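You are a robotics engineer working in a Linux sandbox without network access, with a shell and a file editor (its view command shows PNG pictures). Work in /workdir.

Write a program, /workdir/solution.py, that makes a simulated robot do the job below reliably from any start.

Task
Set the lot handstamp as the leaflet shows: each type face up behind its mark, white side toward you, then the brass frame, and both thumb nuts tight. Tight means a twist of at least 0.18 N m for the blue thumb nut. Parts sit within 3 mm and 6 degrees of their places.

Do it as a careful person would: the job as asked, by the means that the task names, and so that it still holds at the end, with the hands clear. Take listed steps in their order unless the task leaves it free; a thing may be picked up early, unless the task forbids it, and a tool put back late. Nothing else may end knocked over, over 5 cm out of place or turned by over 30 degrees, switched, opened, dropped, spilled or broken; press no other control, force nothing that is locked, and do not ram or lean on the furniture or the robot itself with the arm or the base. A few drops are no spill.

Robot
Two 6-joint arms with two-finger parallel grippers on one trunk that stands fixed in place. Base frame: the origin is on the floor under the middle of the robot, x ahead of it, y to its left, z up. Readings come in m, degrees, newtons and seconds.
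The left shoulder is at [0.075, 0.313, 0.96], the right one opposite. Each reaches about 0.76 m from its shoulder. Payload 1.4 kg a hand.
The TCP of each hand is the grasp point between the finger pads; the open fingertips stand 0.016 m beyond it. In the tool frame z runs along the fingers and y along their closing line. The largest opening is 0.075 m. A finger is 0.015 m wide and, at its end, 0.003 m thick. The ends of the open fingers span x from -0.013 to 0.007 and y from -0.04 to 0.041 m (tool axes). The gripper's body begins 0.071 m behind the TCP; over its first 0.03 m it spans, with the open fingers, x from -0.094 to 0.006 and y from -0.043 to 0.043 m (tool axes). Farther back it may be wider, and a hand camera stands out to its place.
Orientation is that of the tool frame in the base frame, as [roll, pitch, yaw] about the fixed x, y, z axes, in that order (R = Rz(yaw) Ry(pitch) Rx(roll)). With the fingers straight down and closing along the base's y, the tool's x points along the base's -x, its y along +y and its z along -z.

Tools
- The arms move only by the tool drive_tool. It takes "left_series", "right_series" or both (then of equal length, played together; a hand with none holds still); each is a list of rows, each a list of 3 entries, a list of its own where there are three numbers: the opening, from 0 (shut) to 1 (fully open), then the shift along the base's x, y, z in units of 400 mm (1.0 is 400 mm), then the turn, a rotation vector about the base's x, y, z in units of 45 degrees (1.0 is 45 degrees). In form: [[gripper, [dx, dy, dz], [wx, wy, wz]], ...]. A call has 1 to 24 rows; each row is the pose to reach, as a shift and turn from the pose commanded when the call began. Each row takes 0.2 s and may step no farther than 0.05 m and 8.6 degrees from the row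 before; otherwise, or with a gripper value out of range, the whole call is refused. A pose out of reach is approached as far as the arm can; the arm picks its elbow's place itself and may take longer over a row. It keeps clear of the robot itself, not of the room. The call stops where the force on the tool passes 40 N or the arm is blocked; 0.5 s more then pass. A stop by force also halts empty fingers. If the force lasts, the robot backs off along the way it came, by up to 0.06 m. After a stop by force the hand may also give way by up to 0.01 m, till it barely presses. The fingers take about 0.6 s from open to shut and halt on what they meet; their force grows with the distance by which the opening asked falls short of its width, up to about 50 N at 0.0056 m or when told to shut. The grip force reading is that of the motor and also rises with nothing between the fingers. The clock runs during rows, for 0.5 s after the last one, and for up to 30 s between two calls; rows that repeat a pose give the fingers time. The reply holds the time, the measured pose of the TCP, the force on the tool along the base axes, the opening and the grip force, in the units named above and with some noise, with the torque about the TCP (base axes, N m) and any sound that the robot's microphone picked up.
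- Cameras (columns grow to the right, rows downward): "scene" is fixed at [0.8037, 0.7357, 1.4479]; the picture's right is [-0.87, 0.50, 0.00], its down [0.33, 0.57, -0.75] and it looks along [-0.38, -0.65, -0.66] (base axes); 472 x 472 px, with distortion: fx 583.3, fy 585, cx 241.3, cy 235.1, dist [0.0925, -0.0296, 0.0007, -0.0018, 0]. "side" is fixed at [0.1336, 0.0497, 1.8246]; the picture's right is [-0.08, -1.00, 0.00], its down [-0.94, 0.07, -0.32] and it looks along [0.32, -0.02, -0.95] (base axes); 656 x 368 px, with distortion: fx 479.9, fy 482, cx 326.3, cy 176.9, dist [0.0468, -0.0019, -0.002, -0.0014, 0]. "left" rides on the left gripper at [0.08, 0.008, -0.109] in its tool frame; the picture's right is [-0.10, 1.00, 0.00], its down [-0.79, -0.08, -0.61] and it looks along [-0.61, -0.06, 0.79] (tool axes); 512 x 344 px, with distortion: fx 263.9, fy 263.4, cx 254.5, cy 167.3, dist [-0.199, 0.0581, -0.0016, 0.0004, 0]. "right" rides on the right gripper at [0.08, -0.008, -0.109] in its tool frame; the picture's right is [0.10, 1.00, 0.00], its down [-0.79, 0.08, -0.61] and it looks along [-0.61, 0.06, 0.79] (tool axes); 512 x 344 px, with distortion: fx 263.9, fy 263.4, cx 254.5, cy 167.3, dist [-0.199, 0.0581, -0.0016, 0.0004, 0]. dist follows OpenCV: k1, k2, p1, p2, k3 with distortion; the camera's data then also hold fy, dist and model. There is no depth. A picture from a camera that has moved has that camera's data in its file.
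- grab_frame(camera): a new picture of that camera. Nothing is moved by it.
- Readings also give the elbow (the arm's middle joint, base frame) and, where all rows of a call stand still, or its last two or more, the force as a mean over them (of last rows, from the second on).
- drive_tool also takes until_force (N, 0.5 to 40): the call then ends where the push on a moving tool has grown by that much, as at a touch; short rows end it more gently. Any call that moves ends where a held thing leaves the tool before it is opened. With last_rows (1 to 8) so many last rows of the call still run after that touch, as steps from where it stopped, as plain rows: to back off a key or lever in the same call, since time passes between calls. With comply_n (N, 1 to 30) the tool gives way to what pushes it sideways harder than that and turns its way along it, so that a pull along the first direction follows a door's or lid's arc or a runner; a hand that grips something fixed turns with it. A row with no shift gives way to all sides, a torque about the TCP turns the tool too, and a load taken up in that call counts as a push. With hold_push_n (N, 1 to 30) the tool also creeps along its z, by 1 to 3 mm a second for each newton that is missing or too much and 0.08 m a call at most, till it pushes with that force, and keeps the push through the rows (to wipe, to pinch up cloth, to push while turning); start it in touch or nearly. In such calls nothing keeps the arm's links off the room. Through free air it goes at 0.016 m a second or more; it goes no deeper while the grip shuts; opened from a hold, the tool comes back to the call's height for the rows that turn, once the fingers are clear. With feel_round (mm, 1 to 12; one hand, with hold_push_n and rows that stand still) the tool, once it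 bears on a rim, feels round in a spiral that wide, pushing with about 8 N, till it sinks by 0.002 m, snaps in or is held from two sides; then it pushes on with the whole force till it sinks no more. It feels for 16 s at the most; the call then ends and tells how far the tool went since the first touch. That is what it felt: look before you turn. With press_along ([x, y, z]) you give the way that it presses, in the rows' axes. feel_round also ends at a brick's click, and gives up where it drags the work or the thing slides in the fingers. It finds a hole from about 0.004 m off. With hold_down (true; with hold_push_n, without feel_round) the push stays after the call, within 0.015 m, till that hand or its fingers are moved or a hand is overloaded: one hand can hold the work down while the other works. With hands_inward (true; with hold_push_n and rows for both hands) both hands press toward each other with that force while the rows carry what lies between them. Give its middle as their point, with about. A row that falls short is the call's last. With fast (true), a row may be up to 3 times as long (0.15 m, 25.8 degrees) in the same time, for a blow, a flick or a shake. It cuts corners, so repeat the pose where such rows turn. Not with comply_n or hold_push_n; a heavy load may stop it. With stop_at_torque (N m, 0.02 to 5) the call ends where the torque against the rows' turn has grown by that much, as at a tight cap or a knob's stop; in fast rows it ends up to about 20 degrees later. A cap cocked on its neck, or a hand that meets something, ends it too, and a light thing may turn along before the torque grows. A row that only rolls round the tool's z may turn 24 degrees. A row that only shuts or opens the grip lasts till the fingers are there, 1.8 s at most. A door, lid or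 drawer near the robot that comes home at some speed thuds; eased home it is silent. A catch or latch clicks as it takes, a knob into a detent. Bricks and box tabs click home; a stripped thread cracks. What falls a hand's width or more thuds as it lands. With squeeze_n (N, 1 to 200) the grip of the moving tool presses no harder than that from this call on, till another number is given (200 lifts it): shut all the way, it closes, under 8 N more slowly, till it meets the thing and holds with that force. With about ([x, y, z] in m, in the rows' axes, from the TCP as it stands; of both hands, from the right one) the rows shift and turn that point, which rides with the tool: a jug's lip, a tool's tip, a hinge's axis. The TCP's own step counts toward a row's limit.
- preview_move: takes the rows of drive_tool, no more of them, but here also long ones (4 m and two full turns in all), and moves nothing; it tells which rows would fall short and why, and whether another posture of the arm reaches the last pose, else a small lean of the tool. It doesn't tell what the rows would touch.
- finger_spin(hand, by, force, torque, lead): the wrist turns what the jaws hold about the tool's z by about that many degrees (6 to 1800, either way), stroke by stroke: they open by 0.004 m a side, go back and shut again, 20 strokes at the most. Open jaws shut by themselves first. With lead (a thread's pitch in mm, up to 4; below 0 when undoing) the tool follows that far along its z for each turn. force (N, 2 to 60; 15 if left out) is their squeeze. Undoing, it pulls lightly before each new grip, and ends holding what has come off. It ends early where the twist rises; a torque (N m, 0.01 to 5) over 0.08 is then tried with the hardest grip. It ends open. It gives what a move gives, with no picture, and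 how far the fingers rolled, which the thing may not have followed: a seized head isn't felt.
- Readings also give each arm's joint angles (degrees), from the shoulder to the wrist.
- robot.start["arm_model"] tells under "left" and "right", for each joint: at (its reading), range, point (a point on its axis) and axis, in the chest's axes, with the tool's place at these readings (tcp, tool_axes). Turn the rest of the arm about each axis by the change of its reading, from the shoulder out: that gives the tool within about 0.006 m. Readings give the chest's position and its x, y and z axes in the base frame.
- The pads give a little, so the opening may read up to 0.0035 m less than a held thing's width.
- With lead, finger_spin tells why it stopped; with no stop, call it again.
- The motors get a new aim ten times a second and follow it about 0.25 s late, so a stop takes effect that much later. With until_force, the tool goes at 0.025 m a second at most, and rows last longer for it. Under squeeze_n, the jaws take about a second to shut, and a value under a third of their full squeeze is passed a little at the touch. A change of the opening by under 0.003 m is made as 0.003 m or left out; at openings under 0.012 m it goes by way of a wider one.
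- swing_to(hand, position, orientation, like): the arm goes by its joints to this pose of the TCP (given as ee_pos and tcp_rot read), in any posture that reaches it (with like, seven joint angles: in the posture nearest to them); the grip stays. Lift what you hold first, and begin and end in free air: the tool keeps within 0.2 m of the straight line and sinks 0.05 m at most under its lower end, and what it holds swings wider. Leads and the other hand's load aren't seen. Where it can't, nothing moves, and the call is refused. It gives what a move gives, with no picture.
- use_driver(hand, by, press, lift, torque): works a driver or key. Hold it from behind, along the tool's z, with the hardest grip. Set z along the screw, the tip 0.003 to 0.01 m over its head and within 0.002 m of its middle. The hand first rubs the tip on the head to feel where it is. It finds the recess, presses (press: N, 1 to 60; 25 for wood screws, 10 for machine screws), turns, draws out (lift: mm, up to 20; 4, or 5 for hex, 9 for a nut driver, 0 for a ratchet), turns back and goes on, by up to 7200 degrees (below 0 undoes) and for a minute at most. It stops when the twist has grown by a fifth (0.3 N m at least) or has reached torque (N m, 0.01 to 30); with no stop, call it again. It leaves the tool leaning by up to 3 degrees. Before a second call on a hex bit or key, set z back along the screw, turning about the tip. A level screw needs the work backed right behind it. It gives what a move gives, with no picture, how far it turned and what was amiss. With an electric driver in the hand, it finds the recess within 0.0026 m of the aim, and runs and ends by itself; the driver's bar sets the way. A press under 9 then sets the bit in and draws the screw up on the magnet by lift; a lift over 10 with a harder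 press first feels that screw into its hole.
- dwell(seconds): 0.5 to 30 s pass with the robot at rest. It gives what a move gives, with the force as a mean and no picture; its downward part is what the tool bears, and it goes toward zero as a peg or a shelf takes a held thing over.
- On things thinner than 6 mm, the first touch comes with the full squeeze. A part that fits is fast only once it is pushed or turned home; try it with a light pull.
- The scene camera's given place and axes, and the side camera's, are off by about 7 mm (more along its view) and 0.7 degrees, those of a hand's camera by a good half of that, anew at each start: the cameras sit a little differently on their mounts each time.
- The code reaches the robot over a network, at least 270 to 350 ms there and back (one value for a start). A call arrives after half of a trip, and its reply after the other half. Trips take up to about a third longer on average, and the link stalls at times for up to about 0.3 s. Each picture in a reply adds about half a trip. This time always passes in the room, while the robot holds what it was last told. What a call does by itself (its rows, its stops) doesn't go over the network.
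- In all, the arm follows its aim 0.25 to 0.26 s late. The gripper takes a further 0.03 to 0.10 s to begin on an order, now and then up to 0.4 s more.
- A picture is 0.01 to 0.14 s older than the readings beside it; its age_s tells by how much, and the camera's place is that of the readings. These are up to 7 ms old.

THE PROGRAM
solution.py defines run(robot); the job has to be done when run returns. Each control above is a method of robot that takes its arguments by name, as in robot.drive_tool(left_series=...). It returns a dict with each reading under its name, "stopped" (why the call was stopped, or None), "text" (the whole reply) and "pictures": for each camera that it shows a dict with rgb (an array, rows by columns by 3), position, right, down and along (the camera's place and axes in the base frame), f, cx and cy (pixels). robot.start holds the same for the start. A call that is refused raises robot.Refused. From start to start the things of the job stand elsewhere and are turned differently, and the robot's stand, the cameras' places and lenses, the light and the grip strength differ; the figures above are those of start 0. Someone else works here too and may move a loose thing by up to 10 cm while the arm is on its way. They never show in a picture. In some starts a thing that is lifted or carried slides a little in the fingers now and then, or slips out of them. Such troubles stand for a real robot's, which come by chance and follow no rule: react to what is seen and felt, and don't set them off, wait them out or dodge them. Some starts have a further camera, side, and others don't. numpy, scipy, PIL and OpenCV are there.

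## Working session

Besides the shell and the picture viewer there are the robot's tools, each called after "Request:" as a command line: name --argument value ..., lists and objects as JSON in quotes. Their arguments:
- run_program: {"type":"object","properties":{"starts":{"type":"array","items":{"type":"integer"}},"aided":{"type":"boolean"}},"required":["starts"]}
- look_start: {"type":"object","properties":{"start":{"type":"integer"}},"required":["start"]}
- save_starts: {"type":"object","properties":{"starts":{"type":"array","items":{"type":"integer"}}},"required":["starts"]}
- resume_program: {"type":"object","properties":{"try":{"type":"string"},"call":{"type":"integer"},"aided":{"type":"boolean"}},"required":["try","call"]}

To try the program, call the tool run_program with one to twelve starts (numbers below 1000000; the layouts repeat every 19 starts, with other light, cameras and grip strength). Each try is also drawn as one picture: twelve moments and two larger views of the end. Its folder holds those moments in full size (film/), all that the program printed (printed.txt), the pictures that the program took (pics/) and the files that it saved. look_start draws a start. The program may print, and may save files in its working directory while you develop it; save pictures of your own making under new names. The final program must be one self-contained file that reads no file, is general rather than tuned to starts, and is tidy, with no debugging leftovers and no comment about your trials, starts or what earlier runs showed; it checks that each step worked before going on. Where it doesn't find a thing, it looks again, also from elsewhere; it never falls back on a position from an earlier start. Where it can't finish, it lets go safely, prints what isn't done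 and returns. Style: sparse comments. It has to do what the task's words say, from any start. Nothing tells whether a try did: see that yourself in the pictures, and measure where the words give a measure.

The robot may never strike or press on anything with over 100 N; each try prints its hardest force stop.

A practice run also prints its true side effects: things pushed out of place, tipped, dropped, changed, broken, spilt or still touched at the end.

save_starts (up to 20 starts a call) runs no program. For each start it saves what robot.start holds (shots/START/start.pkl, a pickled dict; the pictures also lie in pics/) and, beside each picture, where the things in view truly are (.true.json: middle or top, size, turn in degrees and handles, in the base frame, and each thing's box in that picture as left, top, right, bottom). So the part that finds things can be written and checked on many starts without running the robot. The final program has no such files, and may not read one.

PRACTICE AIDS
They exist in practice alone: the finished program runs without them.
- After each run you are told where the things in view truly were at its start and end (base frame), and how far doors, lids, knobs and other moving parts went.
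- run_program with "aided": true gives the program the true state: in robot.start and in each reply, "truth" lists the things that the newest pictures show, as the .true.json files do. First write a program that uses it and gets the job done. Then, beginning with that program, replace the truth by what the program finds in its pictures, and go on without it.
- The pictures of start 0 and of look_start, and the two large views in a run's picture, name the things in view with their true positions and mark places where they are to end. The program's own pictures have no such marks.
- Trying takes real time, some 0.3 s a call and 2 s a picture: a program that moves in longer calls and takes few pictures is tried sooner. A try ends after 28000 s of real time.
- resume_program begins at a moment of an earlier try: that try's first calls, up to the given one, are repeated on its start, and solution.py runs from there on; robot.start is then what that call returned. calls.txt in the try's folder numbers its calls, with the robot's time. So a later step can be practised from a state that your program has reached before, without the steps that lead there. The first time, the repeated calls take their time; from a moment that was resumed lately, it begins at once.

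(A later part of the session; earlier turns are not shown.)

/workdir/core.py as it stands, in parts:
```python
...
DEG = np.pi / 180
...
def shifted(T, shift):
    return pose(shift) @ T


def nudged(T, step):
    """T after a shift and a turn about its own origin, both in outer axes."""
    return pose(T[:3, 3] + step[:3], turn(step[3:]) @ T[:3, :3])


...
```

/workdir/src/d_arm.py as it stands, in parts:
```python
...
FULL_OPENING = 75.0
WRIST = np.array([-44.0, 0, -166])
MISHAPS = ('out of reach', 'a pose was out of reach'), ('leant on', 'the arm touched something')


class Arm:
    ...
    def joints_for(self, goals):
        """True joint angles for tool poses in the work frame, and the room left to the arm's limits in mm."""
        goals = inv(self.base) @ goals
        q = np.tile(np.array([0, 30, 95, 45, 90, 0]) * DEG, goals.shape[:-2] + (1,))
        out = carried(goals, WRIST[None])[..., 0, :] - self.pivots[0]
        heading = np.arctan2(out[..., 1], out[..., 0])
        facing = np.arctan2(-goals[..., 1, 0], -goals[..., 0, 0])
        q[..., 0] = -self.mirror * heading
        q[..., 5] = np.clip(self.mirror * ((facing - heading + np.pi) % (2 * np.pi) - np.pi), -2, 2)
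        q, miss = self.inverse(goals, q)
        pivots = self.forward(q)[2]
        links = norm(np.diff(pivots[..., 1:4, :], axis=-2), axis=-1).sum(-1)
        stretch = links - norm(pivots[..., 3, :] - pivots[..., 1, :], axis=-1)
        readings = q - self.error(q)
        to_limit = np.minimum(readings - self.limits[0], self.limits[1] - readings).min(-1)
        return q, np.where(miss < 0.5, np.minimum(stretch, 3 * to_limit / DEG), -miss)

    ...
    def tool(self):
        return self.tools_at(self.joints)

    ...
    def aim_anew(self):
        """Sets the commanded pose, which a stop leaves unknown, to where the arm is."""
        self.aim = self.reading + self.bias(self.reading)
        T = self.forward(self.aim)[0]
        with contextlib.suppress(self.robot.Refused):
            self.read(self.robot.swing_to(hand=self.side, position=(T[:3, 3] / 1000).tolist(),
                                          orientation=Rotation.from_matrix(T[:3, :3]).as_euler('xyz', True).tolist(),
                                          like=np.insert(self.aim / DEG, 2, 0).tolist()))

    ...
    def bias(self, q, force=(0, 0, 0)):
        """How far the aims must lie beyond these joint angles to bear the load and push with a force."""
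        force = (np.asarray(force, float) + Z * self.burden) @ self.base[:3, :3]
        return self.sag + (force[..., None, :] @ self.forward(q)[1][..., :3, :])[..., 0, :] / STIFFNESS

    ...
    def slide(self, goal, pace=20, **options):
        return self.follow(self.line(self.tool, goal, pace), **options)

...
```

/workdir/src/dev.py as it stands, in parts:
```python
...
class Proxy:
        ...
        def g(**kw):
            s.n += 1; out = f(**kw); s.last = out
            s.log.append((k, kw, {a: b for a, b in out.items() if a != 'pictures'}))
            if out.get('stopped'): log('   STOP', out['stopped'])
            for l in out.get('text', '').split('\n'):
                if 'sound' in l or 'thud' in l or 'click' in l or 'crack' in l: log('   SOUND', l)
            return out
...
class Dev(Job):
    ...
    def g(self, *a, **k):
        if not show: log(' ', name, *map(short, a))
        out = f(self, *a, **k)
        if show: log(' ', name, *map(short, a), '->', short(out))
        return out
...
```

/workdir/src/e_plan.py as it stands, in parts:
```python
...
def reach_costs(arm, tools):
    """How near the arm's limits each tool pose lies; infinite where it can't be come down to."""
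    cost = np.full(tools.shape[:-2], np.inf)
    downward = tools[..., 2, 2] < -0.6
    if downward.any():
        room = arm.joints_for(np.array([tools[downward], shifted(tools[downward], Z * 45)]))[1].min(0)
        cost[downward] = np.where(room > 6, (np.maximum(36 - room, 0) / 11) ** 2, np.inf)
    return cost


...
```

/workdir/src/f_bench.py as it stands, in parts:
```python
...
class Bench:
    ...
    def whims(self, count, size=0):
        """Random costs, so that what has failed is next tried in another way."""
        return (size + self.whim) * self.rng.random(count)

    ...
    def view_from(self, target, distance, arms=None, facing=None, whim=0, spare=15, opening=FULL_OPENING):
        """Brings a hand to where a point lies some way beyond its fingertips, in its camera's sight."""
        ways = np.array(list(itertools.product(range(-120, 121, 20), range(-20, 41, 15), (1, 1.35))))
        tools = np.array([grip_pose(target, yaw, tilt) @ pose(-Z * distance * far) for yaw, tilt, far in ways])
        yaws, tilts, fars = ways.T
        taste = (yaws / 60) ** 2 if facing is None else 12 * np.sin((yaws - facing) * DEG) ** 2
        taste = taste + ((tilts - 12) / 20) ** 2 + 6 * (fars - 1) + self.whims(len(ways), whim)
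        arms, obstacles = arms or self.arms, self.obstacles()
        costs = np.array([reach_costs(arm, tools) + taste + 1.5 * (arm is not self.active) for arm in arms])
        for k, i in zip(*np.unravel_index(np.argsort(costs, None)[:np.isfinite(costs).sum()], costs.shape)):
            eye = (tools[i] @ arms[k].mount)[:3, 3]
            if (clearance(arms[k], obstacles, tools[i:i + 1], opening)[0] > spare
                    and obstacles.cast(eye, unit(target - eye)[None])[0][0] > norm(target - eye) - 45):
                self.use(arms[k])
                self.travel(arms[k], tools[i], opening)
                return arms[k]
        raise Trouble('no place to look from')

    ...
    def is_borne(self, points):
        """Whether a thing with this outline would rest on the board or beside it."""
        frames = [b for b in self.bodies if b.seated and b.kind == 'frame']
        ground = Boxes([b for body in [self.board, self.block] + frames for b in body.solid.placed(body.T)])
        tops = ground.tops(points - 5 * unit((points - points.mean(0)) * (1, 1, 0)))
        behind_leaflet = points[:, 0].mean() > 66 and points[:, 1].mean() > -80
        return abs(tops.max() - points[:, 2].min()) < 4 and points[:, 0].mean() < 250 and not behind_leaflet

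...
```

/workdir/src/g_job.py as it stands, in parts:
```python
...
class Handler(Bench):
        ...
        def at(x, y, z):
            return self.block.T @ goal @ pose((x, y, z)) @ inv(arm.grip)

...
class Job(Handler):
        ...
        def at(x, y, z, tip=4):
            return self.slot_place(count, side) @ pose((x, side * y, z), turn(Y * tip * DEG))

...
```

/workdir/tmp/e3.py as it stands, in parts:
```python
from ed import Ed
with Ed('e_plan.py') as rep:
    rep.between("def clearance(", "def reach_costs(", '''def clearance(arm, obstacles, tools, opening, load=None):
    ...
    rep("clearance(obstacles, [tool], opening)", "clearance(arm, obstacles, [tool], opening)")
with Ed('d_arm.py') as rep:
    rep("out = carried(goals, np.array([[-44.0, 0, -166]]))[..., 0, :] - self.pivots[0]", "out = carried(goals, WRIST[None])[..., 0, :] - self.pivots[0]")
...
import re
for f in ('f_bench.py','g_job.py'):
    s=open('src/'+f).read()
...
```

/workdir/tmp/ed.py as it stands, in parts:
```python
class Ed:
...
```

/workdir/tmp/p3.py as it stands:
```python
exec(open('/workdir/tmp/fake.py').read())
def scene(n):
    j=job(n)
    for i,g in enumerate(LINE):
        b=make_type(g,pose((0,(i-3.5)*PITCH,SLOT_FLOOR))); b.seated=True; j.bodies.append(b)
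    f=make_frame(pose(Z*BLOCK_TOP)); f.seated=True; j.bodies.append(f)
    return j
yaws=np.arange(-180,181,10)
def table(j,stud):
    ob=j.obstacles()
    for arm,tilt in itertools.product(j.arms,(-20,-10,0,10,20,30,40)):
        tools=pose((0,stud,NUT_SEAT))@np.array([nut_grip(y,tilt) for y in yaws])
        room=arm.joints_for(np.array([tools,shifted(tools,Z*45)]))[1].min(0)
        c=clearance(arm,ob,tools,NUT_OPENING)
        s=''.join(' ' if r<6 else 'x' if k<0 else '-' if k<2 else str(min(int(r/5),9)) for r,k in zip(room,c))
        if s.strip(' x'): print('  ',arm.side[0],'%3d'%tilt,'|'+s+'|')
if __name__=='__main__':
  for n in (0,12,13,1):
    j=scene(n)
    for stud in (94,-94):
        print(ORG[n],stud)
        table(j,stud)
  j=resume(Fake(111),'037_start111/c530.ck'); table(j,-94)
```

```bash
cd /workdir; sed -n 1,300p src/g_job.py
```

```text
# ---------------------------------------------------------------- handling

RELAY_COST, DETOUR_COST = 6, 40
NO_WAY = np.inf, None, None, None
SQUEEZES = {'type': 20, 'nut': 25, 'frame': 200}
WEIGHTS = {'type': 0, 'nut': 0, 'frame': 4.4}


class Handler(Bench):
    """Takes parts, passes them on and sets them down."""

    def options(self, body, T, seating, most=10):
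        """The cheapest ways to take a thing from a pose or to seat it there: (cost, arm, grip)."""
        grips = [g for g in grips_for(body.kind) if g.seats or not seating]
        obstacles, options = self.obstacles(body), []
        tools = T @ np.array([g.tool for g in grips])
        for arm in self.arms:
            costs, ways = reach_costs(arm, tools) + [g.cost for g in grips] + self.whims(len(grips)), []
            for k in np.argsort(costs):
                if np.isinf(costs[k]) or len(ways) >= most and costs[k] > sorted(w[0] for w in ways)[most - 1]:
                    break
                ways.append((costs[k] + room_cost(arm, obstacles, tools[k], grips[k], seating), arm, grips[k]))
            options += sorted((w for w in ways if np.isfinite(w[0])), key=by_first)[:most]
        return sorted(options, key=by_first)

    def spots(self, body):
        """Free places where a thing can be set down, to be taken anew."""
        if body.kind == 'frame':
            spots = [yawed((x, y, TABLE), a) for x in (-125, -110) for y in range(-200, 201, 40) for a in (-10, 0, 10)]
        else:
            spots = [yawed((x, y, z), a) for x, z in ((-112, TABLE), (-56, 0)) for y in range(-120, 121, 40)
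                     for a in range(0, 360 if body.kind == 'type' else 30, 30)]
        obstacles, outline = self.obstacles(body), body.outline[body.outline[:, 2] < 2] + 12 * Z
        return np.array([T for T in spots if obstacles.distance(carried(T, outline)).min() > 9])

    def relay(self, body, takes, seats, spots, best=NO_WAY):
        """The best way by a spot, if it beats `best`. Where one spot won't do, it leads toward the middle."""
        obstacles = self.obstacles(body)
        if not takes or not len(spots):
            return best
        there = np.array([cost + reach_costs(arm, spots @ grip.down) for cost, arm, grip in takes])
        back = np.array([cost + reach_costs(arm, spots @ grip.tool) for cost, arm, grip in seats]
                        + [DETOUR_COST + np.abs(yaw_of(spots)) / 15 + np.abs(spots[:, 1, 3]) / 20])
        totals = RELAY_COST + there[:, None] + back + np.abs(spots[:, 1, 3]) / 200 + (spots[:, 2, 3] < 0) / 2
        totals += self.whims(len(spots))

        @functools.cache
        def room(arm, grip, spot, down):
            return room_cost(arm, obstacles, spots[spot] @ (grip.down if down else grip.tool), grip)

        for i, k, spot in zip(*np.unravel_index(np.argsort(totals, None), totals.shape)):
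            if not totals[i, k, spot] < best[0] - 1:
                break
            cost = totals[i, k, spot] + room(*takes[i][1:], spot, True)
            if cost < best[0] and k < len(seats):
                cost += room(*seats[k][1:], spot, False)
            best = min(best, (cost, *takes[i][1:], spots[spot]), key=by_first)
        return best

    def by_spot(self, body, takes, seats=(), best=NO_WAY):
        """Like `relay`; a fallen type that can't be stood up at once is laid down where it can."""
        spots = self.spots(body)
        best = self.relay(body, takes, seats, spots, best)
        if best is not NO_WAY or body.kind != 'type' or body.standing_type or not len(spots):
            return best
        attitude = max(body.attitudes(), key=lambda T: T[2, :3] @ body.T[2, :3])
        rightings = [(reach_costs(arm, spots @ grip.down).min(), arm, grip) for arm in self.arms
                     for grip in grips_for('type') if not grip.seats and (attitude @ grip.tool)[2, 2] < -0.6]
        takes = [(cost, arm, Grip(grip.tool, grip.width, 0)) for cost, arm, grip in takes]
        return self.relay(body, takes, rightings, spots @ attitude)

    def plan(self, body, goal):
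        """The cost and the first move of the best way to a goal: arm, grip, and a spot if it goes by one."""
        obstacles, poses = self.obstacles(body), body.poses_alike()
        seats, best, chosen = self.options(body, goal, True, 40), NO_WAY, body.T
        for seat_cost, arm, grip in seats:
            if seat_cost > min(best[0], 12):
                break
            for cost, T in zip(seat_cost + reach_costs(arm, poses @ grip.tool), poses):
                if cost < best[0] and (cost := cost + room_cost(arm, obstacles, T @ grip.tool, grip)) < best[0]:
                    best, chosen = (cost, arm, grip, None), T
        if seats and best[0] > RELAY_COST + seats[0][0]:
            takes = self.options(body, body.T, False, 10 if body.T[2, 2] > 0.9 else 40)
            best = self.by_spot(body, takes, seats[:10], best)
        if best[3] is None:
            body.T = chosen
        return best

    def pick(self, arm, body, grip):
        self.use(arm)
        self.travel(arm, shifted(body.T @ grip.tool, Z * 45), grip.opening)
        share = 0
        for height, within in ((21, 2), (0, 1.2)):
            self.take_stock(arm)
            share = max(share - 0.1, self.found.get(body, (0, 0))[1])
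            if body not in self.bodies or height == 0 and share < 0.4:
                body.sure = False
                raise Trouble('the %s is not where it was' % body.name)
            if np.isinf(room_cost(arm, self.obstacles(body), body.T @ grip.tool, grip)):
                raise Trouble('no room for the fingers at the ' + body.name)
            arm.settle(shifted(body.T @ grip.tool, Z * height), within)
        arm.set_opening(0, may_stop=True, squeeze_n=SQUEEZES[body.kind])
        if not -4.5 < arm.opening - grip.width < 2.5:
            arm.set_opening(grip.opening)
            self.forget(body)
            raise Trouble('missed the ' + body.name)

        def between_pads(tool):
            return nudged(inv(grip.tool), gap(inv(tool) @ body.T, inv(grip.tool)) * (1, 0, 1, 0, 1, 0))

        body.T = nudged(body.T, gap(arm.tool @ between_pads(arm.tool), body.T) * (1, 1, 0, 0, 0, 1))
        body.doubt = spread((1, 1, 0.2), (0.7, 0.7, 1.5))
        with contextlib.suppress(Unseen):
            self.look(arm)
        arm.anchor = arm.grip = between_pads(arm.tool)
        arm.held, body.holder, arm.way, arm.burden = body, arm, grip, WEIGHTS[body.kind]
        arm.slide(shifted(arm.tool, Z * 45))
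        self.look(arm)

    def put(self, arm, spot):
        body = arm.held

        def resting():
            tool = spot @ arm.way.down @ inv(arm.grip @ arm.way.tool)
            lowest = np.vstack([carried(arm.grip, body.outline), finger_points(arm.opening, [17], 5)])
            return shifted(tool, Z * (carried(spot, body.outline)[:, 2].min() - carried(tool, lowest)[:, 2].min()))

        self.travel(arm, shifted(resting(), Z * 35))
        self.take_stock(arm)
        arm.slide(shifted(resting(), Z * 5))
        arm.slide(shifted(resting(), -Z), 3)
        self.release(arm, 14)
        body.T = nudged(spot, gap(body.T, spot) * (1, 1, 0, 0, 0, 1))
        body.doubt = spread((2, 2, 0.3), (0.5, 0.5, 3))
        body.sure = body.name != UNREAD
        arm.slide(shifted(arm.tool, Z * 45))
        self.take_stock(arm)

    @staticmethod
    def release(arm, extra):
        if arm.burden:
            arm.unload()
        arm.held.holder = None
        arm.held = None
        arm.set_opening(arm.opening + extra)

    def fetch(self, name, goal):
        """Gets a part into a hand that can seat it at its goal."""
        for _ in range(5):
            body = self.find(name, goal[:3, 3])
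            _, arm, grip, spot = self.plan(body, goal)
            if arm is None:
                body.sure = False
                break
            self.pick(arm, body, grip)
            if spot is None:
                return arm
            self.put(arm, spot)
        raise Trouble('no way to take the ' + name)

    def set_aside(self, arm):
        _, _, grip, spot = self.by_spot(arm.held, [(0, arm, arm.way)])
        if spot is None:
            raise Trouble('nowhere to put the ' + arm.held.name)
        arm.way = grip
        self.put(arm, spot)

    def move_aside(self, body):
        _, arm, grip, spot = self.by_spot(body, self.options(body, body.T, False, 40))
        if arm is None:
            raise Trouble('no way to take the ' + body.name)
        self.pick(arm, body, grip)
        self.put(arm, spot)

    def clear_hand(self):
        """Brings the working hand up and empty."""
        arm = self.active or self.arms[0]
        if arm.held:
            arm.set_opening(0, 3, may_stop=True)
            if arm.opening < arm.way.width - 6:
                self.forget(arm.held)
                arm.held, arm.burden = None, 0
        if not arm.held and arm.asked == 0:
            arm.set_opening(arm.opening + 12)
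        if arm.tool[2, 3] < 90:
            arm.slide(shifted(arm.tool, Z * 40))
        if arm.held:
            with contextlib.suppress(Unseen):
                self.look(arm)
            self.set_aside(arm)

    def persist(self, step, *arguments, tries=8):
        """Repeats a step till it works."""
        for attempt in range(tries):
            self.whim = attempt
            try:
                if attempt:
                    self.clear_hand()
                return step(*arguments)
            except Exception as trouble:
                print('Trouble:', trouble)
                if attempt == tries - 1:
                    raise

    def work(self, arm, poses, pace):
        """Takes the held thing through some poses that may lie beyond what it touches."""
        tools = [arm.tool] + [T @ inv(arm.grip) for T in poses]
        paces = np.broadcast_to(pace, len(poses))
        arm.follow(np.vstack([arm.line(a, b, p, False) for a, b, p in zip(tools, tools[1:], paces)]))

    def ease_down(self, arm, goal, ledges):
        """Works the held thing down to its goal on the block, past the ledges that it may land on."""
        def at(x, y, z):
            return self.block.T @ goal @ pose((x, y, z)) @ inv(arm.grip)

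        def off():
            return (inv(self.block.T @ goal) @ arm.held.T)[:3, 3]

        def passes(top, below):
            arm.tremble([at(0, 0, z) for z in np.linspace(off()[2], top - 2, int(abs(off()[2] - top)) + 2)],
                        strength=0.8, fade=4)
            centre, rows = np.zeros(2), np.arange(18)
            for radius in (0, 1.3, 2.2, 3, 1.7):
                if off()[2] < below:
                    break
                angles = rows * 0.5 + self.rng.uniform(0, 2 * np.pi)
                ring = radius * np.interp(rows, (0, 3, 15, 17), (0, 1, 1, 0)) * [np.cos(angles), np.sin(angles)]
                push = np.minimum(rows / 3, 1) * (2 + 0.3 * arm.burden)
                arm.tremble([at(*xy, top - 2) for xy in centre + ring.T], -push[:, None] * Z, 0.8, 5)
                centre = np.clip(centre - 0.6 * off()[:2], -3, 3)
            return off()[2] < below

        hover = ledges[0][0] + 7
        self.travel(arm, at(0, 0, hover + 16))
        self.look(arm)
        for _ in range(6):
            for _ in range(2):
                arm.poise(at(0, 0, hover), tries=2)
                self.look(arm)
            if all(passes(*ledge) for ledge in ledges):
                self.look(arm)
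                if off()[2] < ledges[-1][1] + 1:
                    return
            arm.tremble([at(0, 0, z) for z in np.linspace(off()[2], hover + 2, 12)], strength=0.7, fade=4)
        raise Trouble('the %s would not go on' % arm.held.name)


# --------------------------------------------------------------------- job

NUT_OPENING, THREAD = 42, 1.0
# Twists in N m that count as tight, stroke by stroke; they allow for the friction in the readings.
TWISTS = 0.45, 0.45, 0.4, 0.36, 0.33
NUT_SEAT = BLOCK_TOP + FRAME_THICK


class Job(Handler):
    def __init__(self, robot):
        super().__init__(robot)
        self.side, self.line, self.frame, self.nuts, self.tight = 1, [], None, {}, set()

    def slot_place(self, count, side):
        """The pose of a type in a row that is packed from the slot's end toward -side."""
        return self.block.T @ pose((0, side * ((count + 0.5) * TYPE_WIDTH - SLOT_END), SLOT_FLOOR))

    def choose_side(self):
        """Chooses the end of the slot to begin at."""
        types, costs = {glyph: self.find('type ' + glyph) for glyph in LINE}, {}
        for side in (1, -1):
            poses, costs[side] = {body: body.T for body in types.values()}, 0
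            for count, glyph in enumerate(LINE[::side]):
                costs[side] += min(self.plan(types[glyph], self.slot_place(count, side))[0], 100)
                types[glyph].T = self.slot_place(count, side)
            for body, T in poses.items():
                body.T = T
        self.side = min(costs, key=costs.get)

    def seat_type(self):
        """Sets the next type down along its neighbour."""
        count, side = len(self.line), self.side

        def at(x, y, z, tip=4):
            return self.slot_place(count, side) @ pose((x, side * y, z), turn(Y * tip * DEG))

        def off():
            return (inv(at(0, 0, 0, 0)) @ body.T)[:3, 3] * (1, side, 1)

        arm = self.fetch('type ' + LINE[::side][count], at(0, 0, 0, 0))
        body, last = arm.held, count == len(LINE) - 1
        self.travel(arm, at(-2, 5, 44) @ inv(arm.grip))
        self.look(arm)
        for more in range(5):
            arm.settle(at(-2, 4, 17) @ inv(arm.grip), 1.5, 2)
            self.look(arm)
            along, press = (-0.5 - more if count else 5), -2 - more
            self.work(arm, [at(-2.5, along, 14), at(-2.5, along, 6), at(6 + more, along, 5), at(2, -1, press)], (3, 3, 2, 3))
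            if off()[2] < 6.5:
                self.work(arm, [at(1, -1, press, 0), at(0, -5, press - 1, 0)], (4, 2))
                self.look(arm)
```

```bash
cd /workdir; sed -n 300,570p src/g_job.py; cat src/dev.py
```

```text
                self.look(arm)
                if off()[2] < 2.5 and abs(off()[1]) < 2.5:
                    break
        else:
            raise Trouble('the %s would not go into the slot' % body.name)
        if last:
            self.work(arm, [at(0, 8, -2, 0)], 2)
        self.release(arm, 9)
        body.T = at(0, np.clip(off()[1], 0, 3 if last else 1), 0, 0)
        body.doubt, body.seated = spread((0.2, 0.7, 0.1), 0.4), True
        self.line.append(body)
        arm.slide(shifted(arm.tool, Z * 40))

    def add_type(self):
        if self.whim:
            self.check_line()
        if len(self.line) < len(LINE):
            self.clear_block('type ' + LINE[::self.side][len(self.line)])
            self.seat_type()
            self.look(self.active)
            if self.offset(self.line[-1]) is None:
                self.check_line()

    def offset(self, body):
        """How far along the slot the last picture shows a type from its mark; None unless it sits right."""
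        mark = self.block.T @ pose((0, (LINE.index(body.name[-1]) - 3.5) * PITCH, SLOT_FLOOR))
        face = Face(self.view, body.T[:3, 3] + FACE * Z)
        _, fit, T = face.best(face.like(body.name, mark, 20))
        off = gap(inv(mark) @ T, pose())
        if fit > 0.7 and face.lead(body.name, mark) > -0.03 and abs(off[0]) < 1.8 and abs(off[1]) < 4.5:
            body.T = mark @ pose(off[1] * Y)
            return off[1]

    def offsets(self, types):
        """The offsets of some seated types, from as many views from the front as it takes."""
        offsets = [None] * len(types)
        for whim in (0, 4, 8):
            unread = [body for body, offset in zip(types, offsets) if offset is None]
            if unread:
                self.look(self.view_from(np.mean([b.middle for b in unread], 0) + 12 * Z, 50, facing=0, whim=whim))
                offsets = [self.offset(body) if offset is None else offset for body, offset in zip(types, offsets)]
        return offsets

    def check_line(self):
        """Reads the line; from the first type on that doesn't sit right, its types count as loose again."""
        offsets, wrong = self.offsets(self.line), []
        while None in offsets:
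            body = self.line.pop()
            body.seated, body.sure = False, True
            if offsets.pop() is None:
                wrong.append(body.name)
                self.forget(body)
        for name in wrong:
            print('Trouble: the %s does not sit right' % name)
            self.find(name)

    def clear_block(self, wanted):
        """Moves what lies loose on the block away, unless it is just the part wanted next."""
        strays = [body for body in self.loose() if (np.abs(body.middle[:2]) < (30, 115)).all()]
        if [body.name for body in strays] != [wanted]:
            for body in sorted(strays, key=lambda b: -self.side * b.middle[1]):
                self.move_aside(body)

    def set_line(self):
        self.persist(self.choose_side)
        for _ in range(3 * len(LINE)):
            self.persist(self.add_type)
            if len(self.line) == len(LINE):
                self.persist(self.check_line)
            if len(self.line) == len(LINE):
                return
        raise Trouble('the line does not read right')

    def lay_frame(self):
        goal = pose(Z * BLOCK_TOP)
        self.clear_block(FRAME)
        arm = self.fetch(FRAME, self.block.T @ goal)
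        frame = arm.held
        self.ease_down(arm, goal, [(24.5, 21), (18, 14.5), (0, 2.5)])
        self.release(arm, 10)
        frame.T, frame.doubt, frame.seated = self.block.T @ goal, spread((0.7, 0.7, 1), (0.5, 0.5, 0.4)), True
        self.frame, self.block.doubt = frame, spread((1, 1, 0.05), (0.02, 0.02, 0.4))
        for body in self.line:
            body.doubt = spread((0.7, 1.5, 0.1), 0.4)
        arm.slide(shifted(arm.tool, Z * 45))

    def set_frame(self):
        if self.frame is None:
            self.lay_frame()
        frame = self.frame
        for whim in (0, 4, 8):
            self.look(self.view_from(frame.middle, 80, whim=whim) if whim else self.active)
            off = carried(inv(self.block.T) @ frame.T, frame.outline) - frame.outline - BLOCK_TOP * Z
            if self.found.get(frame, (0, 0))[1] > 0.55 and np.abs(off).max() < 2.5:
                return
        self.frame = None
        self.forget(frame)
        raise Trouble('the frame does not lie flat on the block')

    def spread_line(self):
        """Shares the slot's play out, so that no type is left far from its mark."""
        for _ in range(4):
            offsets = self.offsets(self.line)
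            if None in offsets:
                raise Trouble('the line does not read right')
            worst = max(offsets, key=abs)
            if abs(worst) < 2:
                return
            body = sorted(self.line, key=lambda b: worst * b.T[1, 3])[2]
            obstacles, grips = self.obstacles(*self.line), [g for g in grips_for('type') if g.seats]
            tools = shifted(body.T, 2 * Z) @ np.array([g.tool for g in grips])
            cost, arm, tool = min(((cost + grip.cost + room_cost(arm, obstacles, tool, grip), arm, tool) for arm in self.arms
                                   for cost, grip, tool in zip(reach_costs(arm, tools), grips, tools)), key=by_first)
            if np.isinf(cost):
                raise Trouble('no way to shift the types')
            self.use(arm)
            self.travel(arm, shifted(tool, Z * 30), 30)
            self.look(arm)
            arm.settle(tool, 1.2)
            arm.set_opening(0, squeeze_n=10)
            arm.slide(shifted(arm.tool, -8 * np.sign(worst) * Y), 2, may_stop=True)
            arm.set_opening(26)
            arm.slide(shifted(arm.tool, Z * 35))
        raise Trouble('a type stays too far from its mark')

    def start_nut(self, stud):
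        goal = pose((0, stud, STUD_TOP))
        arm = self.fetch(NUT, shifted(self.block.T @ goal, -4 * Z))
        nut = arm.held
        self.ease_down(arm, goal, [(0, -2.6)])
        self.release(arm, 16)
        nut.T, nut.doubt, nut.seated = shifted(self.block.T @ goal, Z * -3.8), spread((0.7, 0.7, 1), 0.3), True
        self.nuts[stud] = nut
        arm.slide(shifted(arm.tool, Z * 30))

    def strokes_for(self, centre):
        """The arm, tilt and yaws of the longest stroke that can be made round a stud."""
        obstacles = self.obstacles(self.block, self.frame, *self.nuts.values())
        yaws, best = np.arange(-180, 181, 10), (0, None)
        for arm, tilt in itertools.product(self.arms, (0, 10, 20, 30, 40, -10, -20, -30)):
            tools = pose(centre) @ np.array([nut_grip(yaw, tilt) for yaw in yaws])
            good = reach_costs(arm, tools) < 2.5
            good[good] = clearance(arm, obstacles, tools[good], NUT_OPENING) > 2
            for run in (list(run) for ok, run in itertools.groupby(yaws, dict(zip(yaws, good)).get) if ok):
                run = run[max(len(run) - 18, 0) // 2:][:18]
                merit = run[-1] - run[0] - abs(tilt) / 2 + 15 * (arm is self.active)
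                if len(run) > 2:
                    best = max(best, (merit, arm, tilt, run[-1], run[0]), key=by_first)
        if best[1] is None:
            raise Trouble('no room to turn a nut')
        return best[1:]

    def fit_nut(self, stud):
        """Starts a nut on a stud, runs it down with light strokes and tightens it."""
        def seat():
            return carried(self.block.T, np.array([[0, stud, NUT_SEAT]]))[0]

        def at(yaw):
            return pose(np.r_[seat()[:2], nut.T[2, 3]]) @ nut_grip(yaw, tilt)

        def sweep(begin, end):
            return arm.joints_for(np.array([at(yaw) for yaw in np.linspace(begin, end, abs(end - begin) // 7 + 2)]))[0]

        def twist():
            return arm.reply[arm.side + '_wrist_torque'][2]

        def give_up(why):
            self.forget(self.nuts.pop(stud))
            raise Trouble('the nut ' + why)

        def gauge():
            for _ in range(3):
                nut.doubt = spread((0.5, 0.5, 1), 0.2)
                self.look(arm)
                if self.found.get(nut, (0, 0))[1] > 0.45:
                    return nut.T[2, 3] - seat()[2]
            give_up('is not on its stud')

        def stroke():
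            """A light stroke: how far it went, and whether the nut held it back."""
            arm.set_opening(0, 1, may_stop=True, squeeze_n=10)
            whole = arm.follow(sweep(first, last), may_stop=True, stop_at_torque=0.1)
            if whole:
                idle.append(twist())
            end = min(range(first, last - 1, -2), key=lambda yaw: norm(gap(arm.tool, at(yaw))[3:]))
            arm.set_opening(NUT_OPENING, 1)
            nut.T = shifted(nut.T, -Z * np.clip(nut.T[2, 3] - seat()[2], 0, (first - end) / 360 * THREAD))
            arm.follow(sweep(end, first))
            return first - end, not whole or idle[-1] > np.median(idle) + 0.1

        def hard_stroke():
            """A short stroke with the hardest grip; gives the twist that the nut bore."""
            arm.set_opening(0, 1, may_stop=True, squeeze_n=200)
            felt = [0]
            for yaw in range(first - 3, max(last, first - 36) - 1, -3):
                arm.send(np.tile(arm.aim_for(at(yaw)), (2, 1)), 0, may_stop=True)
                felt.append(twist() - np.median(idle))
                if felt[-1] > TWISTS[0] or arm.opening < 22 or norm(gap(arm.tool, at(yaw))[:2]) > 5:
                    break
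            arm.set_opening(NUT_OPENING, 1)
            arm.follow(sweep(yaw, first))
            return max(felt)

        def tighten():
            for enough in TWISTS:
                felt = hard_stroke()
                if felt > enough or felt < 0.15:
                    break
            return felt > enough

        if stud not in self.nuts:
            self.start_nut(stud)
        nut = self.nuts[stud]
        arm, tilt, first, last = self.strokes_for(seat())
        self.use(arm)
        self.travel(arm, shifted(at(first), Z * 30), NUT_OPENING)
        gauge()
        arm.settle(at(first), 1.2)
        idle, turned, gauged = [0], 0, [(0, gauge())]
        while turned < 12 * 360:
            angle, snug = stroke()
            turned += max(angle, 30)
            if snug or turned > gauged[-1][0] + 330:
                gauged.append((turned, gauge()))
                height = gauged[-1][1]
                stalled = [turned - then for then, was in gauged if was < height + 0.5][0]
                if height < 2 and (snug or stalled > 330) and tighten():
                    self.tight.add(stud)
                    arm.slide(shifted(arm.tool, Z * 35))
                    return
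                if height > 4 and stalled > 900:
                    give_up('does not take the thread')
        raise Trouble('the nut does not get tight')

    def do(self):
        self.persist(self.survey, tries=1)
        self.set_line()
        self.persist(self.set_frame)
        self.persist(self.spread_line, tries=3)
        for stud in (STUD_Y, -STUD_Y):
            self.persist(self.fit_nut, stud)

    def leave(self):
        arm = self.active
        if arm:
                self.persist(self.clear_hand)
            if arm.held:
                arm.slide(shifted(arm.tool, -Z * arm.tool[2, 3]), may_stop=True, until_force=6)
                self.release(arm, 14)
            self.persist(self.park, arm)

    def undone(self):
        missing = ['type ' + glyph for glyph in LINE[::self.side][len(self.line):]]
        return missing + [FRAME] * (self.frame is None) + ['%d tight nuts' % (2 - len(self.tight))] * (len(self.tight) < 2)


def run(robot):
    job = Job(robot)
    for stage in (job.do, job.leave):
        try:
            stage()
        except Exception as trouble:
            print('Stopped:', trouble)
    print('Not done: ' + ', '.join(job.undone()) if job.undone() else 'The handstamp is set.')

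# ---- development harness
import pickle, time, sys, traceback, io
np.set_printoptions(precision=1, suppress=True, linewidth=170)
NAMES = {'letter l': 'L', 'letter o': 'O', 'letter t': 'T', 'letter e': 'E', 'letter f': 'F', 'figure one': '1', 'figure two': '2', 'figure three': '3', 'figure four': '4', 'figure five': '5', 'figure seven': '7', 'figure nine': '9'}
def s6(g): return '[%.1f %.1f %.1f | %.1f %.1f %.1f]' % (*g[:3], *(g[3:] / DEG))
def sp(T): return s6(gap(T, pose()))
TRACE = []
def log(*a): TRACE.append(' '.join(map(str, a)))
_print = print
def print(*a): _print(*a); log('>>', *a)
class Proxy:
    def __init__(s, r): s.r = r; s.n = 0; s.start = r.start; s.Refused = r.Refused; s.log = []; s.last = r.start
    def __getattr__(s, k):
        f = getattr(s.r, k)
        def g(**kw):
            s.n += 1; out = f(**kw); s.last = out
            s.log.append((k, kw, {a: b for a, b in out.items() if a != 'pictures'}))
            if out.get('stopped'): log('   STOP', out['stopped'])
            for l in out.get('text', '').split('\n'):
                if 'sound' in l or 'thud' in l or 'click' in l or 'crack' in l: log('   SOUND', l)
            return out
        return g
def resume(robot, f):
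    class U(pickle.Unpickler):
        def find_class(s, m, n): return globals()[n] if n in globals() and isinstance(globals()[n], type) else super().find_class(m, n)
    j, Dev.n = U(open('/workdir/runs/' + f, 'rb')).load(); j.robot = robot
    for a in j.arms: a.robot = robot
    return j
def fz(a): return 'F%s M%s o%.1f f%.0f' % (a.reply[a.side + '_contact_force'], a.reply[a.side + '_wrist_torque'], a.opening, a.reply[a.side + '_finger_force'])
def gs(g):
    R = g.tool[:3, :3]; return 'y%d t%d c%.1f' % (round(np.degrees(np.arctan2(-R[0, 1], R[1, 1]))), round(np.degrees(np.arccos(-R[2, 2]))), g.cost)
def short(x):
    if isinstance(x, Arm): return x.side
    if isinstance(x, Body): return x.name + sp(x.T)
    if isinstance(x, Grip): return gs(x)
    if isinstance(x, np.ndarray): return sp(x) if x.shape == (4, 4) else str(x)
    if isinstance(x, (list, tuple)): return '(' + ' '.join(map(short, x)) + ')' if len(x) < 9 else '...'
    if isinstance(x, float): return '%.1f' % x
    return str(x)
def origin(start):
    things = start['truth']; things = things['things'] if isinstance(things, dict) else things
    c = np.array([t['centre'][:2] for t in things if t['name'].endswith('type')]) * 1000
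    best = max(((x, y) for x in (428, 478, 528) for y in range(-100, 101, 50)), key=lambda o: (norm(c[:, None] - o - RACK_PLACES, axis=-1) < 3).sum())
    return np.array((*best, 722.))
class Dev(Job):
    n = 0; org = None
    def look(self, arm):
        before = arm.tool; self.edges = None; g0 = arm.anchor
        pre = dict(marks=self.block.print_edges, bodies=[(b.name, b.T.copy(), b.doubt.copy(), b.holder is not None, b.seated) for b in self.bodies], tool=before, doubt=arm.camera_doubt(), mount=arm.mount, opening=arm.opening, side=arm.side, tint=arm.tint, grip=arm.grip, reading=arm.reading)
        try: super().look(arm); ok = True
        except Unseen: ok = False
        v = self.view; Dev.n += 1
        im = cv2.resize((255 * (v.rgb[:, :, ::-1] / 255) ** .7).astype(np.uint8), None, fx=2, fy=2, interpolation=cv2.INTER_CUBIC)
        if self.edges is not None and len(self.edges):
            e = self.edges; o, w, p, r = e.measure(v, np.array([b.T for b in e.bodies]), 2)
            for u, good in zip(v.project(p), abs(o) < 1): cv2.circle(im, tuple((((u + .5) * 2 - .5) * 16).astype(int)), 8, (0, 255, 0) if good else (255, 0, 255), -1, cv2.LINE_AA, 4)
        cv2.imwrite('k%03d.jpg' % Dev.n, im[::-1, ::-1], [cv2.IMWRITE_JPEG_QUALITY, 85])
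        pre.update(pic=dict(rgb=v.rgb, f=v.focal[0], fy=v.focal[1], cx=v.centre[0], cy=v.centre[1], dist=v.dist), T=v.T, after=[b.T.copy() for b in self.bodies], truth=self.robot.last.get('truth'))
        pickle.dump(pre, open('k%03d.pkl' % Dev.n, 'wb'))
        slid = gap(pose(-10 * Z) @ arm.anchor @ inv(pose(-10 * Z) @ g0), pose()) if arm.held else None
        tr = ''; things = self.robot.last.get('truth') or []
        if isinstance(things, dict): things = things.get('things', [])
        if things and self.org is None: self.org = origin(self.robot.start)
        if things and arm.held:
            b = arm.held; pts = carried(b.T, b.outline); mid = carried(b.T, ((b.outline.min(0) + b.outline.max(0)) / 2)[None])[0]
            c = [t for t in things if t['name'].split()[-1] == b.kind]
            if c:
                t = min(c, key=lambda t: norm(np.array(t['centre']) * 1000 - self.org - mid))
                tr = ' TRUE%s y%.0f t%.0f/%.0f' % (np.array(t['centre']) * 1000 - self.org - mid, (t['yaw'] + 90 - yaw_of(b.T) + 90) % 180 - 90, t.get('tilt', -1), np.degrees(np.arccos(min(b.T[2, 2], 1))))
        log('    k%03d %s t%.0f %.2f%s' % (Dev.n, arm.side[0], arm.reply['clock'], self.share, '' if ok else ' FAILED'), s6(gap(arm.tool, before)), ' '.join('%s:%d/%d' % (b.name.split()[-1], 100 * f[1], f[0]) for b, f in self.found.items() if b.kind != 'fixed' and norm(b.T[:3, 3] - arm.tool[:3, 3]) < 90 or b is self.block),
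            ('held ' + sp(arm.held.T) + (' SLID ' + s6(slid) if norm(slid[:3]) > 1.5 or norm(slid[3:]) > 3 * DEG else '')) if arm.held else '', tr)
        if not ok: raise Unseen('unseen')
    def take_stock(self, arm, *a):
        before = list(self.bodies); super().take_stock(arm, *a)
        gone = [b for b in before if b not in self.bodies and (b.name != UNREAD or not b.standing_type)]; new = [b for b in self.bodies if b not in before]
        if gone or new: log('   stock', *['-' + short(b) for b in gone], *['+' + short(b) + '!' * int(b.sure) for b in new])
    def work(self, arm, *a):
        super().work(arm, *a); log('     work', sp(inv(self.block.T) @ arm.held.T), fz(arm))
    def ck(self, name):
        r = self.robot; self.robot = None; v = self.view; self.view = self.edges = None
        for a in self.arms: a.robot = None; a.reply = {k: x for k, x in a.reply.items() if k != 'pictures'}
        pickle.dump((self, Dev.n), open(name + '.ck', 'wb')); self.robot = r; self.view = v
        for a in self.arms: a.robot = r
        log('checkpoint', name, 'call', r.n)
    def persist(self, step, *a, **k):
        self.ck('c%d' % self.robot.n); t = time.process_time()
        def wrapped(*b):
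            try: return step(*b)
            except Trouble: raise
            except Exception: print(traceback.format_exc()); raise
        try: return super().persist(wrapped, *a, **k)
        finally: log('done', step.__name__, 'clock %.0f cpu %.0f' % (max(a.reply['clock'] for a in self.arms), time.process_time() - t)); open('trace.txt', 'w').write('\n'.join(TRACE))
def traced(cls, name, show=False):
    f = getattr(cls, name)
    @functools.wraps(f)
    def g(self, *a, **k):
        if not show: log(' ', name, *map(short, a))
        out = f(self, *a, **k)
        if show: log(' ', name, *map(short, a), '->', short(out))
        return out
    setattr(Dev, name, g)
for _n in ('pick', 'put', 'view_from', 'clear_hand', 'move_aside', 'check_line'): traced(Job, _n)
for _n in ('offset', 'strokes_for'): traced(Job, _n, True)
_tremble, _send = Arm.tremble, Arm.send
def tremble(self, tools, forces=(0, 0, 0), *a, **k):
    out = _tremble(self, tools, forces, *a, **k)
    if self.held and len(tools) > 2: log('     tremble', 'push' if np.any(forces) else '', sp(self.held.T), fz(self))
    return out
def send(self, aims, openings, may_stop=False, **k):
    out = _send(self, aims, openings, may_stop, **k)
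    if may_stop: log('     send', len(aims), sp(self.tool @ inv(pose(axes=DOWN))), fz(self))
    return out
Arm.tremble, Arm.send = tremble, send
def run(robot):
    p = Proxy(robot)
    try: main(p)
    except Exception: print(traceback.format_exc())
    open('trace.txt', 'w').write('\n'.join(TRACE))
    pickle.dump(p.log, open('log.pkl', 'wb'))
def finish(job, stage):
    for stage in (stage, job.leave):
        try: stage()
        except (Trouble, job.robot.Refused) as trouble: print('Stopped:', trouble)
    print('Not done: ' + ', '.join(job.undone()) if job.undone() else 'The handstamp is set.')
def main(robot):
    job = Dev(robot); finish(job, job.do)
import types as _t
_m = sys.modules['devmod'] = _t.ModuleType('devmod')
for _k, _v in list(globals().items()):
    if isinstance(_v, type) and _v.__module__ == __name__: _v.__module__ = 'devmod'; setattr(_m, _k, _v)
```

```bash
cd /workdir; cat tmp/p7.py tmp/p9.py tmp/fake.py tmp/hue.py; cat tmp/ed.py
```

```text
exec(open('/workdir/tmp/p3.py').read().split("if __name__")[0])
for n in (0,1,2,5,8,10,12,13,15):
    j=scene(n); j.frame=j.bodies[-1]
    print(ORG[n],end=' ')
    for stud in (94,-94):
        j.active=None
        try: print(short(j.strokes_for(np.array([0,stud,NUT_SEAT]))),end=' ')
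        except Trouble as t: print(t,end=' ')
        for p in ((25,-195),(36,-261)):
            b=make_nut(yawed((*p,0),17)); j.bodies.append(b); t=time.time()
            print(short(j.plan(b,pose((0,stud,39)))),'%.1fs'%(time.time()-t),end=' '); j.bodies.remove(b)
    j.bodies.remove(j.frame); b=make_frame(yawed(FRAME_PLACE,180)); j.bodies.append(b)
    print('FRAME',short(j.plan(b,pose(Z*BLOCK_TOP))))
exec(open('/workdir/tmp/p3.py').read().split("if __name__")[0])
def elb(arm,tool): return arm.joints_for(np.array([tool,shifted(tool,Z*45)]))[0][:,2].min()/DEG
for n in (0,13,12,1,8,15):
    j=job(n); print(ORG[n])
    for side in (1,-1):
      line=[];added=[]
      for count in range(8):
        b=make_type('L',j.slot_place(count,side)); best={}
        for c,arm,g in j.options(b,b.T,True,200):
            t=int(gs(g).split()[1][1:]); e=elb(arm,b.T@g.tool); k=(t)
            best[k]=max(best.get(k,(0,'')),(round(e),arm.side[0]))
        line.append(' '.join('%d:%d%s'%(k,*v) for k,v in sorted(best.items()) if k in(10,20,30,40)))
        b.seated=True; j.bodies.append(b); added.append(b)
      print('  side',side,' | '.join(line[i] for i in (0,2,3,4,5,7)))
      if side==1:
        for b in added: j.bodies.remove(b)
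    f=[b for b in j.bodies if b.kind=='frame']
    for b in f: j.bodies.remove(b)
    b=make_frame(yawed(FRAME_PLACE,0)); j.bodies.append(b)
import sys,pickle,json,glob,time; sys.path.insert(0,'/workdir')
import numpy as np
exec(open('/workdir/core.py').read()+open('/workdir/src/dev.py').read())
ORG={0:(528,100),1:(528,-100),2:(428,-50),3:(528,100),4:(428,-50),5:(428,-100),6:(428,-100),7:(428,-100),8:(478,50),9:(428,-50),10:(428,0),11:(528,-100),12:(528,0),13:(528,50),14:(528,50),15:(478,0),16:(528,100),17:(478,50),18:(478,50)}
FRAME_PLACE=(115,-213,12)
class Fake:
    Refused=Exception
    def __init__(s,n): s.start=pickle.load(open(f'/workdir/shots/{n}/start.pkl','rb'))
def job(n):
    j=Job(Fake(n))
    for a in j.arms: a.base=pose(-np.array((*ORG[n%19],722.)))
    return j
print=_print
exec(open('/workdir/tmp/fake.py').read())
def load(f):
    d=pickle.load(open(f,'rb')); v=View(d['pic'],d['T']); v.hide_hand(d['T']@inv(d['mount']),d['opening'])
    B=[]
    for (name,T,doubt,held,seated),T2 in zip(d['bodies'],d['after']):
        b={'board':make_board,'block':make_block,'leaflet':make_leaflet}.get(name)
        b=b() if b else make_nut(T2) if name==NUT else make_frame(T2) if name==FRAME else make_type(name[-1],T2)
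        b.T=T2; b.doubt=doubt; b.seated=seated; b.holder=held or None; B.append(b)
    if d.get('marks') is not None: B[1].print_edges=d['marks']
    return d,v,B
if __name__=='__main__':
  for run in sorted(glob.glob('runs/03[57]_start*'))+sorted(glob.glob('runs/036_start*')):
    for side in ('left','right'):
        A=[];S=[]
        for f in sorted(glob.glob(run+'/k*.pkl'))[4::3]:
            d,v,B=load(f)
            if d['side']!=side or d['tint'] is None: continue
            B=[b for b in B if b.name!=UNREAD]
            p=paints(v,d['tint'])[BLACK]
            sc=Boxes([x for b in B for x in b.looks.placed(b.T)])
            rr,cc=np.nonzero(cv2.erode(((p>0.3)&(v.hidden==0)).astype(np.uint8),np.ones((5,5))))
            rr,cc=rr[::7],cc[::7]
            if not len(rr): continue
            reach,first,n=sc.cast(v.place,v.rays(np.c_[cc,rr]))
            L=np.log(cv2.GaussianBlur(v.smooth,(0,0),1.5)[rr,cc]+10)-d['tint']; F=np.c_[L.mean(1),L[:,2]-L[:,0]]
            m=sc.material[first]
            A+=list(F[(m==BLACK)&np.isfinite(reach)]); S+=list(F[np.isin(m,[MATERIALS.index('board'),MATERIALS.index('wood'),MATERIALS.index('rail')])&np.isfinite(reach)])
        if A and S:
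            with np.printoptions(precision=2): print(run[5:],side,len(A),len(S),'type lvl',np.percentile(np.array(A)[:,0],[10,50,90]),'b-r',np.percentile(np.array(A)[:,1],[10,50,90]),'shadow lvl',np.percentile(np.array(S)[:,0],[10,50,90]),'b-r',np.percentile(np.array(S)[:,1],[10,50,90]))
class Ed:
    def __init__(s,p): s.p='/workdir/src/'+p; s.s=open(s.p).read()
    def __enter__(s): return s
    def __call__(s,a,b):
        assert s.s.count(a)==1,(s.s.count(a),a)
        s.s=s.s.replace(a,b)
    def between(s,a,b,new):
        i=s.s.index(a); j=s.s.index(b,i+1); s.s=s.s[:i]+new+s.s[j:]
    def __exit__(s,t,*a):
        if t is None: open(s.p,'w').write(s.s)
```

```bash
cd /workdir; cat > tmp/e1.py <<'EOF'
from ed import Ed
with Ed('d_arm.py') as rep:
    rep("stretch = links - norm(pivots[..., 3, :] - pivots[..., 1, :], axis=-1)", "stretch = links - norm(pivots[..., 3, :] - pivots[..., 1, :], axis=-1) - LEAST_BEND")
    rep("WRIST = np.array([-44.0, 0, -166])\n", "WRIST = np.array([-44.0, 0, -166])\n# The arm follows badly within this many mm of its full stretch.\nLEAST_BEND = 16\n")
    rep("""        self.aim = self.reading + self.bias(self.reading)
        T = self""", """        self.sag = np.zeros(6)
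        self.aim = self.reading + self.bias(self.reading)
        T = self""")
with Ed('e_plan.py') as rep:
    rep("np.where(room > 6, (np.maximum(36 - room, 0) / 11) ** 2, np.inf)", "np.where(room > 8, (np.maximum(30 - room, 0) / 9) ** 2, np.inf)")
with Ed('f_bench.py') as rep:
    rep("range(-20, 41, 15), (1, 1.35)", "range(-20, 41 if facing is None else 26, 15), (1, 1.35)")
    rep("points[:, 2].min()) < 4 and", "points[:, 2].min()) < 3 and")
with Ed('g_job.py') as rep:
    rep("""            costs, ways = reach_costs(arm, tools) + [g.cost for g in grips] + self.whims(len(grips)), []
""", """            costs = reach_costs(arm, tools)
            if seating and body.kind == 'type':
                costs = np.maximum(costs, reach_costs(arm, nudged(T, np.r_[0, 0, 0, Y * TIP * DEG]) @ inv(T) @ tools))
            costs, ways = costs + [g.cost for g in grips] + self.whims(len(grips)), []
""")
    rep("def at(x, y, z, tip=4):", "def at(x, y, z, tip=TIP):")
    rep("WEIGHTS = {'type': 0, 'nut': 0, 'frame': 4.4}\n", "WEIGHTS = {'type': 0, 'nut': 0, 'frame': 4.4}\n# A type enters the slot tipped forward by this many degrees.\nTIP = 4\n")
    rep("""        arm = self.active or self.arms[0]
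        if arm.held:
""", """        arm = self.active or self.arms[0]
        arm.aim_anew()
        if arm.held:
""")
    rep("""        if arm.tool[2, 3] < 90:
            arm.slide(shifted(arm.tool, Z * 40))
""", """        if arm.tool[2, 3] < 90 and not arm.slide(shifted(arm.tool, Z * 40), may_stop=True):
            arm.slide(shifted(arm.tool, (-25, 0, 25)), may_stop=True)
""")
EOF
PYTHONPATH=tmp python tmp/e1.py && ./mk.sh && cat tmp/p3.py | head -30; time python tmp/p7.py
```

```text
exec(open('/workdir/tmp/fake.py').read())
def scene(n):
    j=job(n)
    for i,g in enumerate(LINE):
        b=make_type(g,pose((0,(i-3.5)*PITCH,SLOT_FLOOR))); b.seated=True; j.bodies.append(b)
    f=make_frame(pose(Z*BLOCK_TOP)); f.seated=True; j.bodies.append(f)
    return j
yaws=np.arange(-180,181,10)
def table(j,stud):
    ob=j.obstacles()
    for arm,tilt in itertools.product(j.arms,(-20,-10,0,10,20,30,40)):
        tools=pose((0,stud,NUT_SEAT))@np.array([nut_grip(y,tilt) for y in yaws])
        room=arm.joints_for(np.array([tools,shifted(tools,Z*45)]))[1].min(0)
        c=clearance(arm,ob,tools,NUT_OPENING)
        s=''.join(' ' if r<6 else 'x' if k<0 else '-' if k<2 else str(min(int(r/5),9)) for r,k in zip(room,c))
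        if s.strip(' x'): print('  ',arm.side[0],'%3d'%tilt,'|'+s+'|')
if __name__=='__main__':
  for n in (0,12,13,1):
    j=scene(n)
    for stud in (94,-94):
        print(ORG[n],stud)
        table(j,stud)
  j=resume(Fake(111),'037_start111/c530.ck'); table(j,-94)
(528, 100) (left 10 70 -100) (6.7 left y60 t40 c3.3 None) 1.0s (9.1 right y30 t20 c0.8 [-112.0 0.0 -12.0 | 0.0 0.0 0.0]) 1.0s (left 40 20 -90) (2.9 right y60 t30 c1.9 None) 0.2s (2.9 right y60 t30 c1.9 None) 0.2s FRAME (inf None None None)
(528, -100) (left 40 20 -90) (2.9 right y0 t30 c1.9 None) 0.2s (2.9 right y0 t30 c1.9 None) 0.2s (right 10 90 -80) (0.2 right y120 t0 c0.0 None) 0.1s (0.7 right y120 t10 c0.2 None) 0.3s FRAME (18.4 right y90 t20 c6.7 [-125.0 0.0 -12.0 | 0.0 0.0 10.0])
(428, -50) (left 10 50 -120) (1.0 right y150 t10 c0.2 None) 0.5s (1.0 right y150 t10 c0.2 None) 0.6s (right 10 100 -70) (0.2 right y90 t0 c0.0 None) 0.2s (0.2 right y90 t0 c0.0 None) 0.2s FRAME (0.3 right y90 t0 c0.0 None)
(428, -100) (left 10 50 -120) (0.2 right y150 t0 c0.0 None) 0.2s (0.2 right y150 t0 c0.0 None) 0.2s (right 10 100 -70) (0.2 right y90 t0 c0.0 None) 0.2s (0.2 right y90 t0 c0.0 None) 0.2s FRAME (0.3 right y90 t0 c0.0 None)
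(478, 50) (left 10 60 -110) (4.7 right y60 t40 c3.3 None) 0.7s (4.7 right y60 t40 c3.3 None) 0.7s (right 10 110 -60) (1.6 right y0 t20 c0.8 None) 0.3s (1.6 right y0 t20 c0.8 None) 0.3s FRAME (14.4 right y-90 t14 c3.5 [-125.0 -120.0 -12.0 | 0.0 0.0 10.0])
(428, 0) (left 10 60 -110) (2.9 right y0 t30 c1.9 None) 0.7s (2.9 right y0 t30 c1.9 None) 0.7s (right 10 110 -60) (0.2 right y90 t0 c0.0 None) 0.2s (0.2 right y90 t0 c0.0 None) 0.2s FRAME (1.7 right y90 t10 c0.2 None)
(528, 0) (left 40 50 -100) (4.7 right y30 t40 c3.3 None) 0.4s (4.7 right y30 t40 c3.3 None) 0.4s (right 40 100 -50) (0.8 right y-90 t10 c0.2 None) 0.1s (0.8 right y-90 t10 c0.2 None) 0.1s FRAME (25.2 right y-90 t20 c6.7 [-125.0 -80.0 -12.0 | 0.0 0.0 10.0])
(528, 50) (left 10 70 -100) (9.6 right y0 t20 c0.8 [-112.0 0.0 -12.0 | 0.0 0.0 0.0]) 1.0s (9.6 right y30 t20 c0.8 [-112.0 0.0 -12.0 | 0.0 0.0 0.0]) 1.0s (right 40 90 -40) (2.2 right y30 t20 c0.8 None) 0.2s (2.0 right y-90 t20 c0.8 None) 0.2s FRAME (26.3 right y90 t35 c7.9 [-125.0 0.0 -12.0 | 0.0 0.0 -10.0])
(478, 0) (left 10 60 -110) (3.3 right y30 t30 c1.9 None) 0.7s (3.3 right y30 t30 c1.9 None) 0.7s (right 10 110 -60) (0.2 right y120 t0 c0.0 None) 0.1s (0.2 right y120 t0 c0.0 None) 0.1s FRAME (15.4 right y-90 t10 c3.3 [-125.0 -120.0 -12.0 | 0.0 0.0 10.0])
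real	0m24.407s
user	0m24.365s
sys	0m0.092s
```

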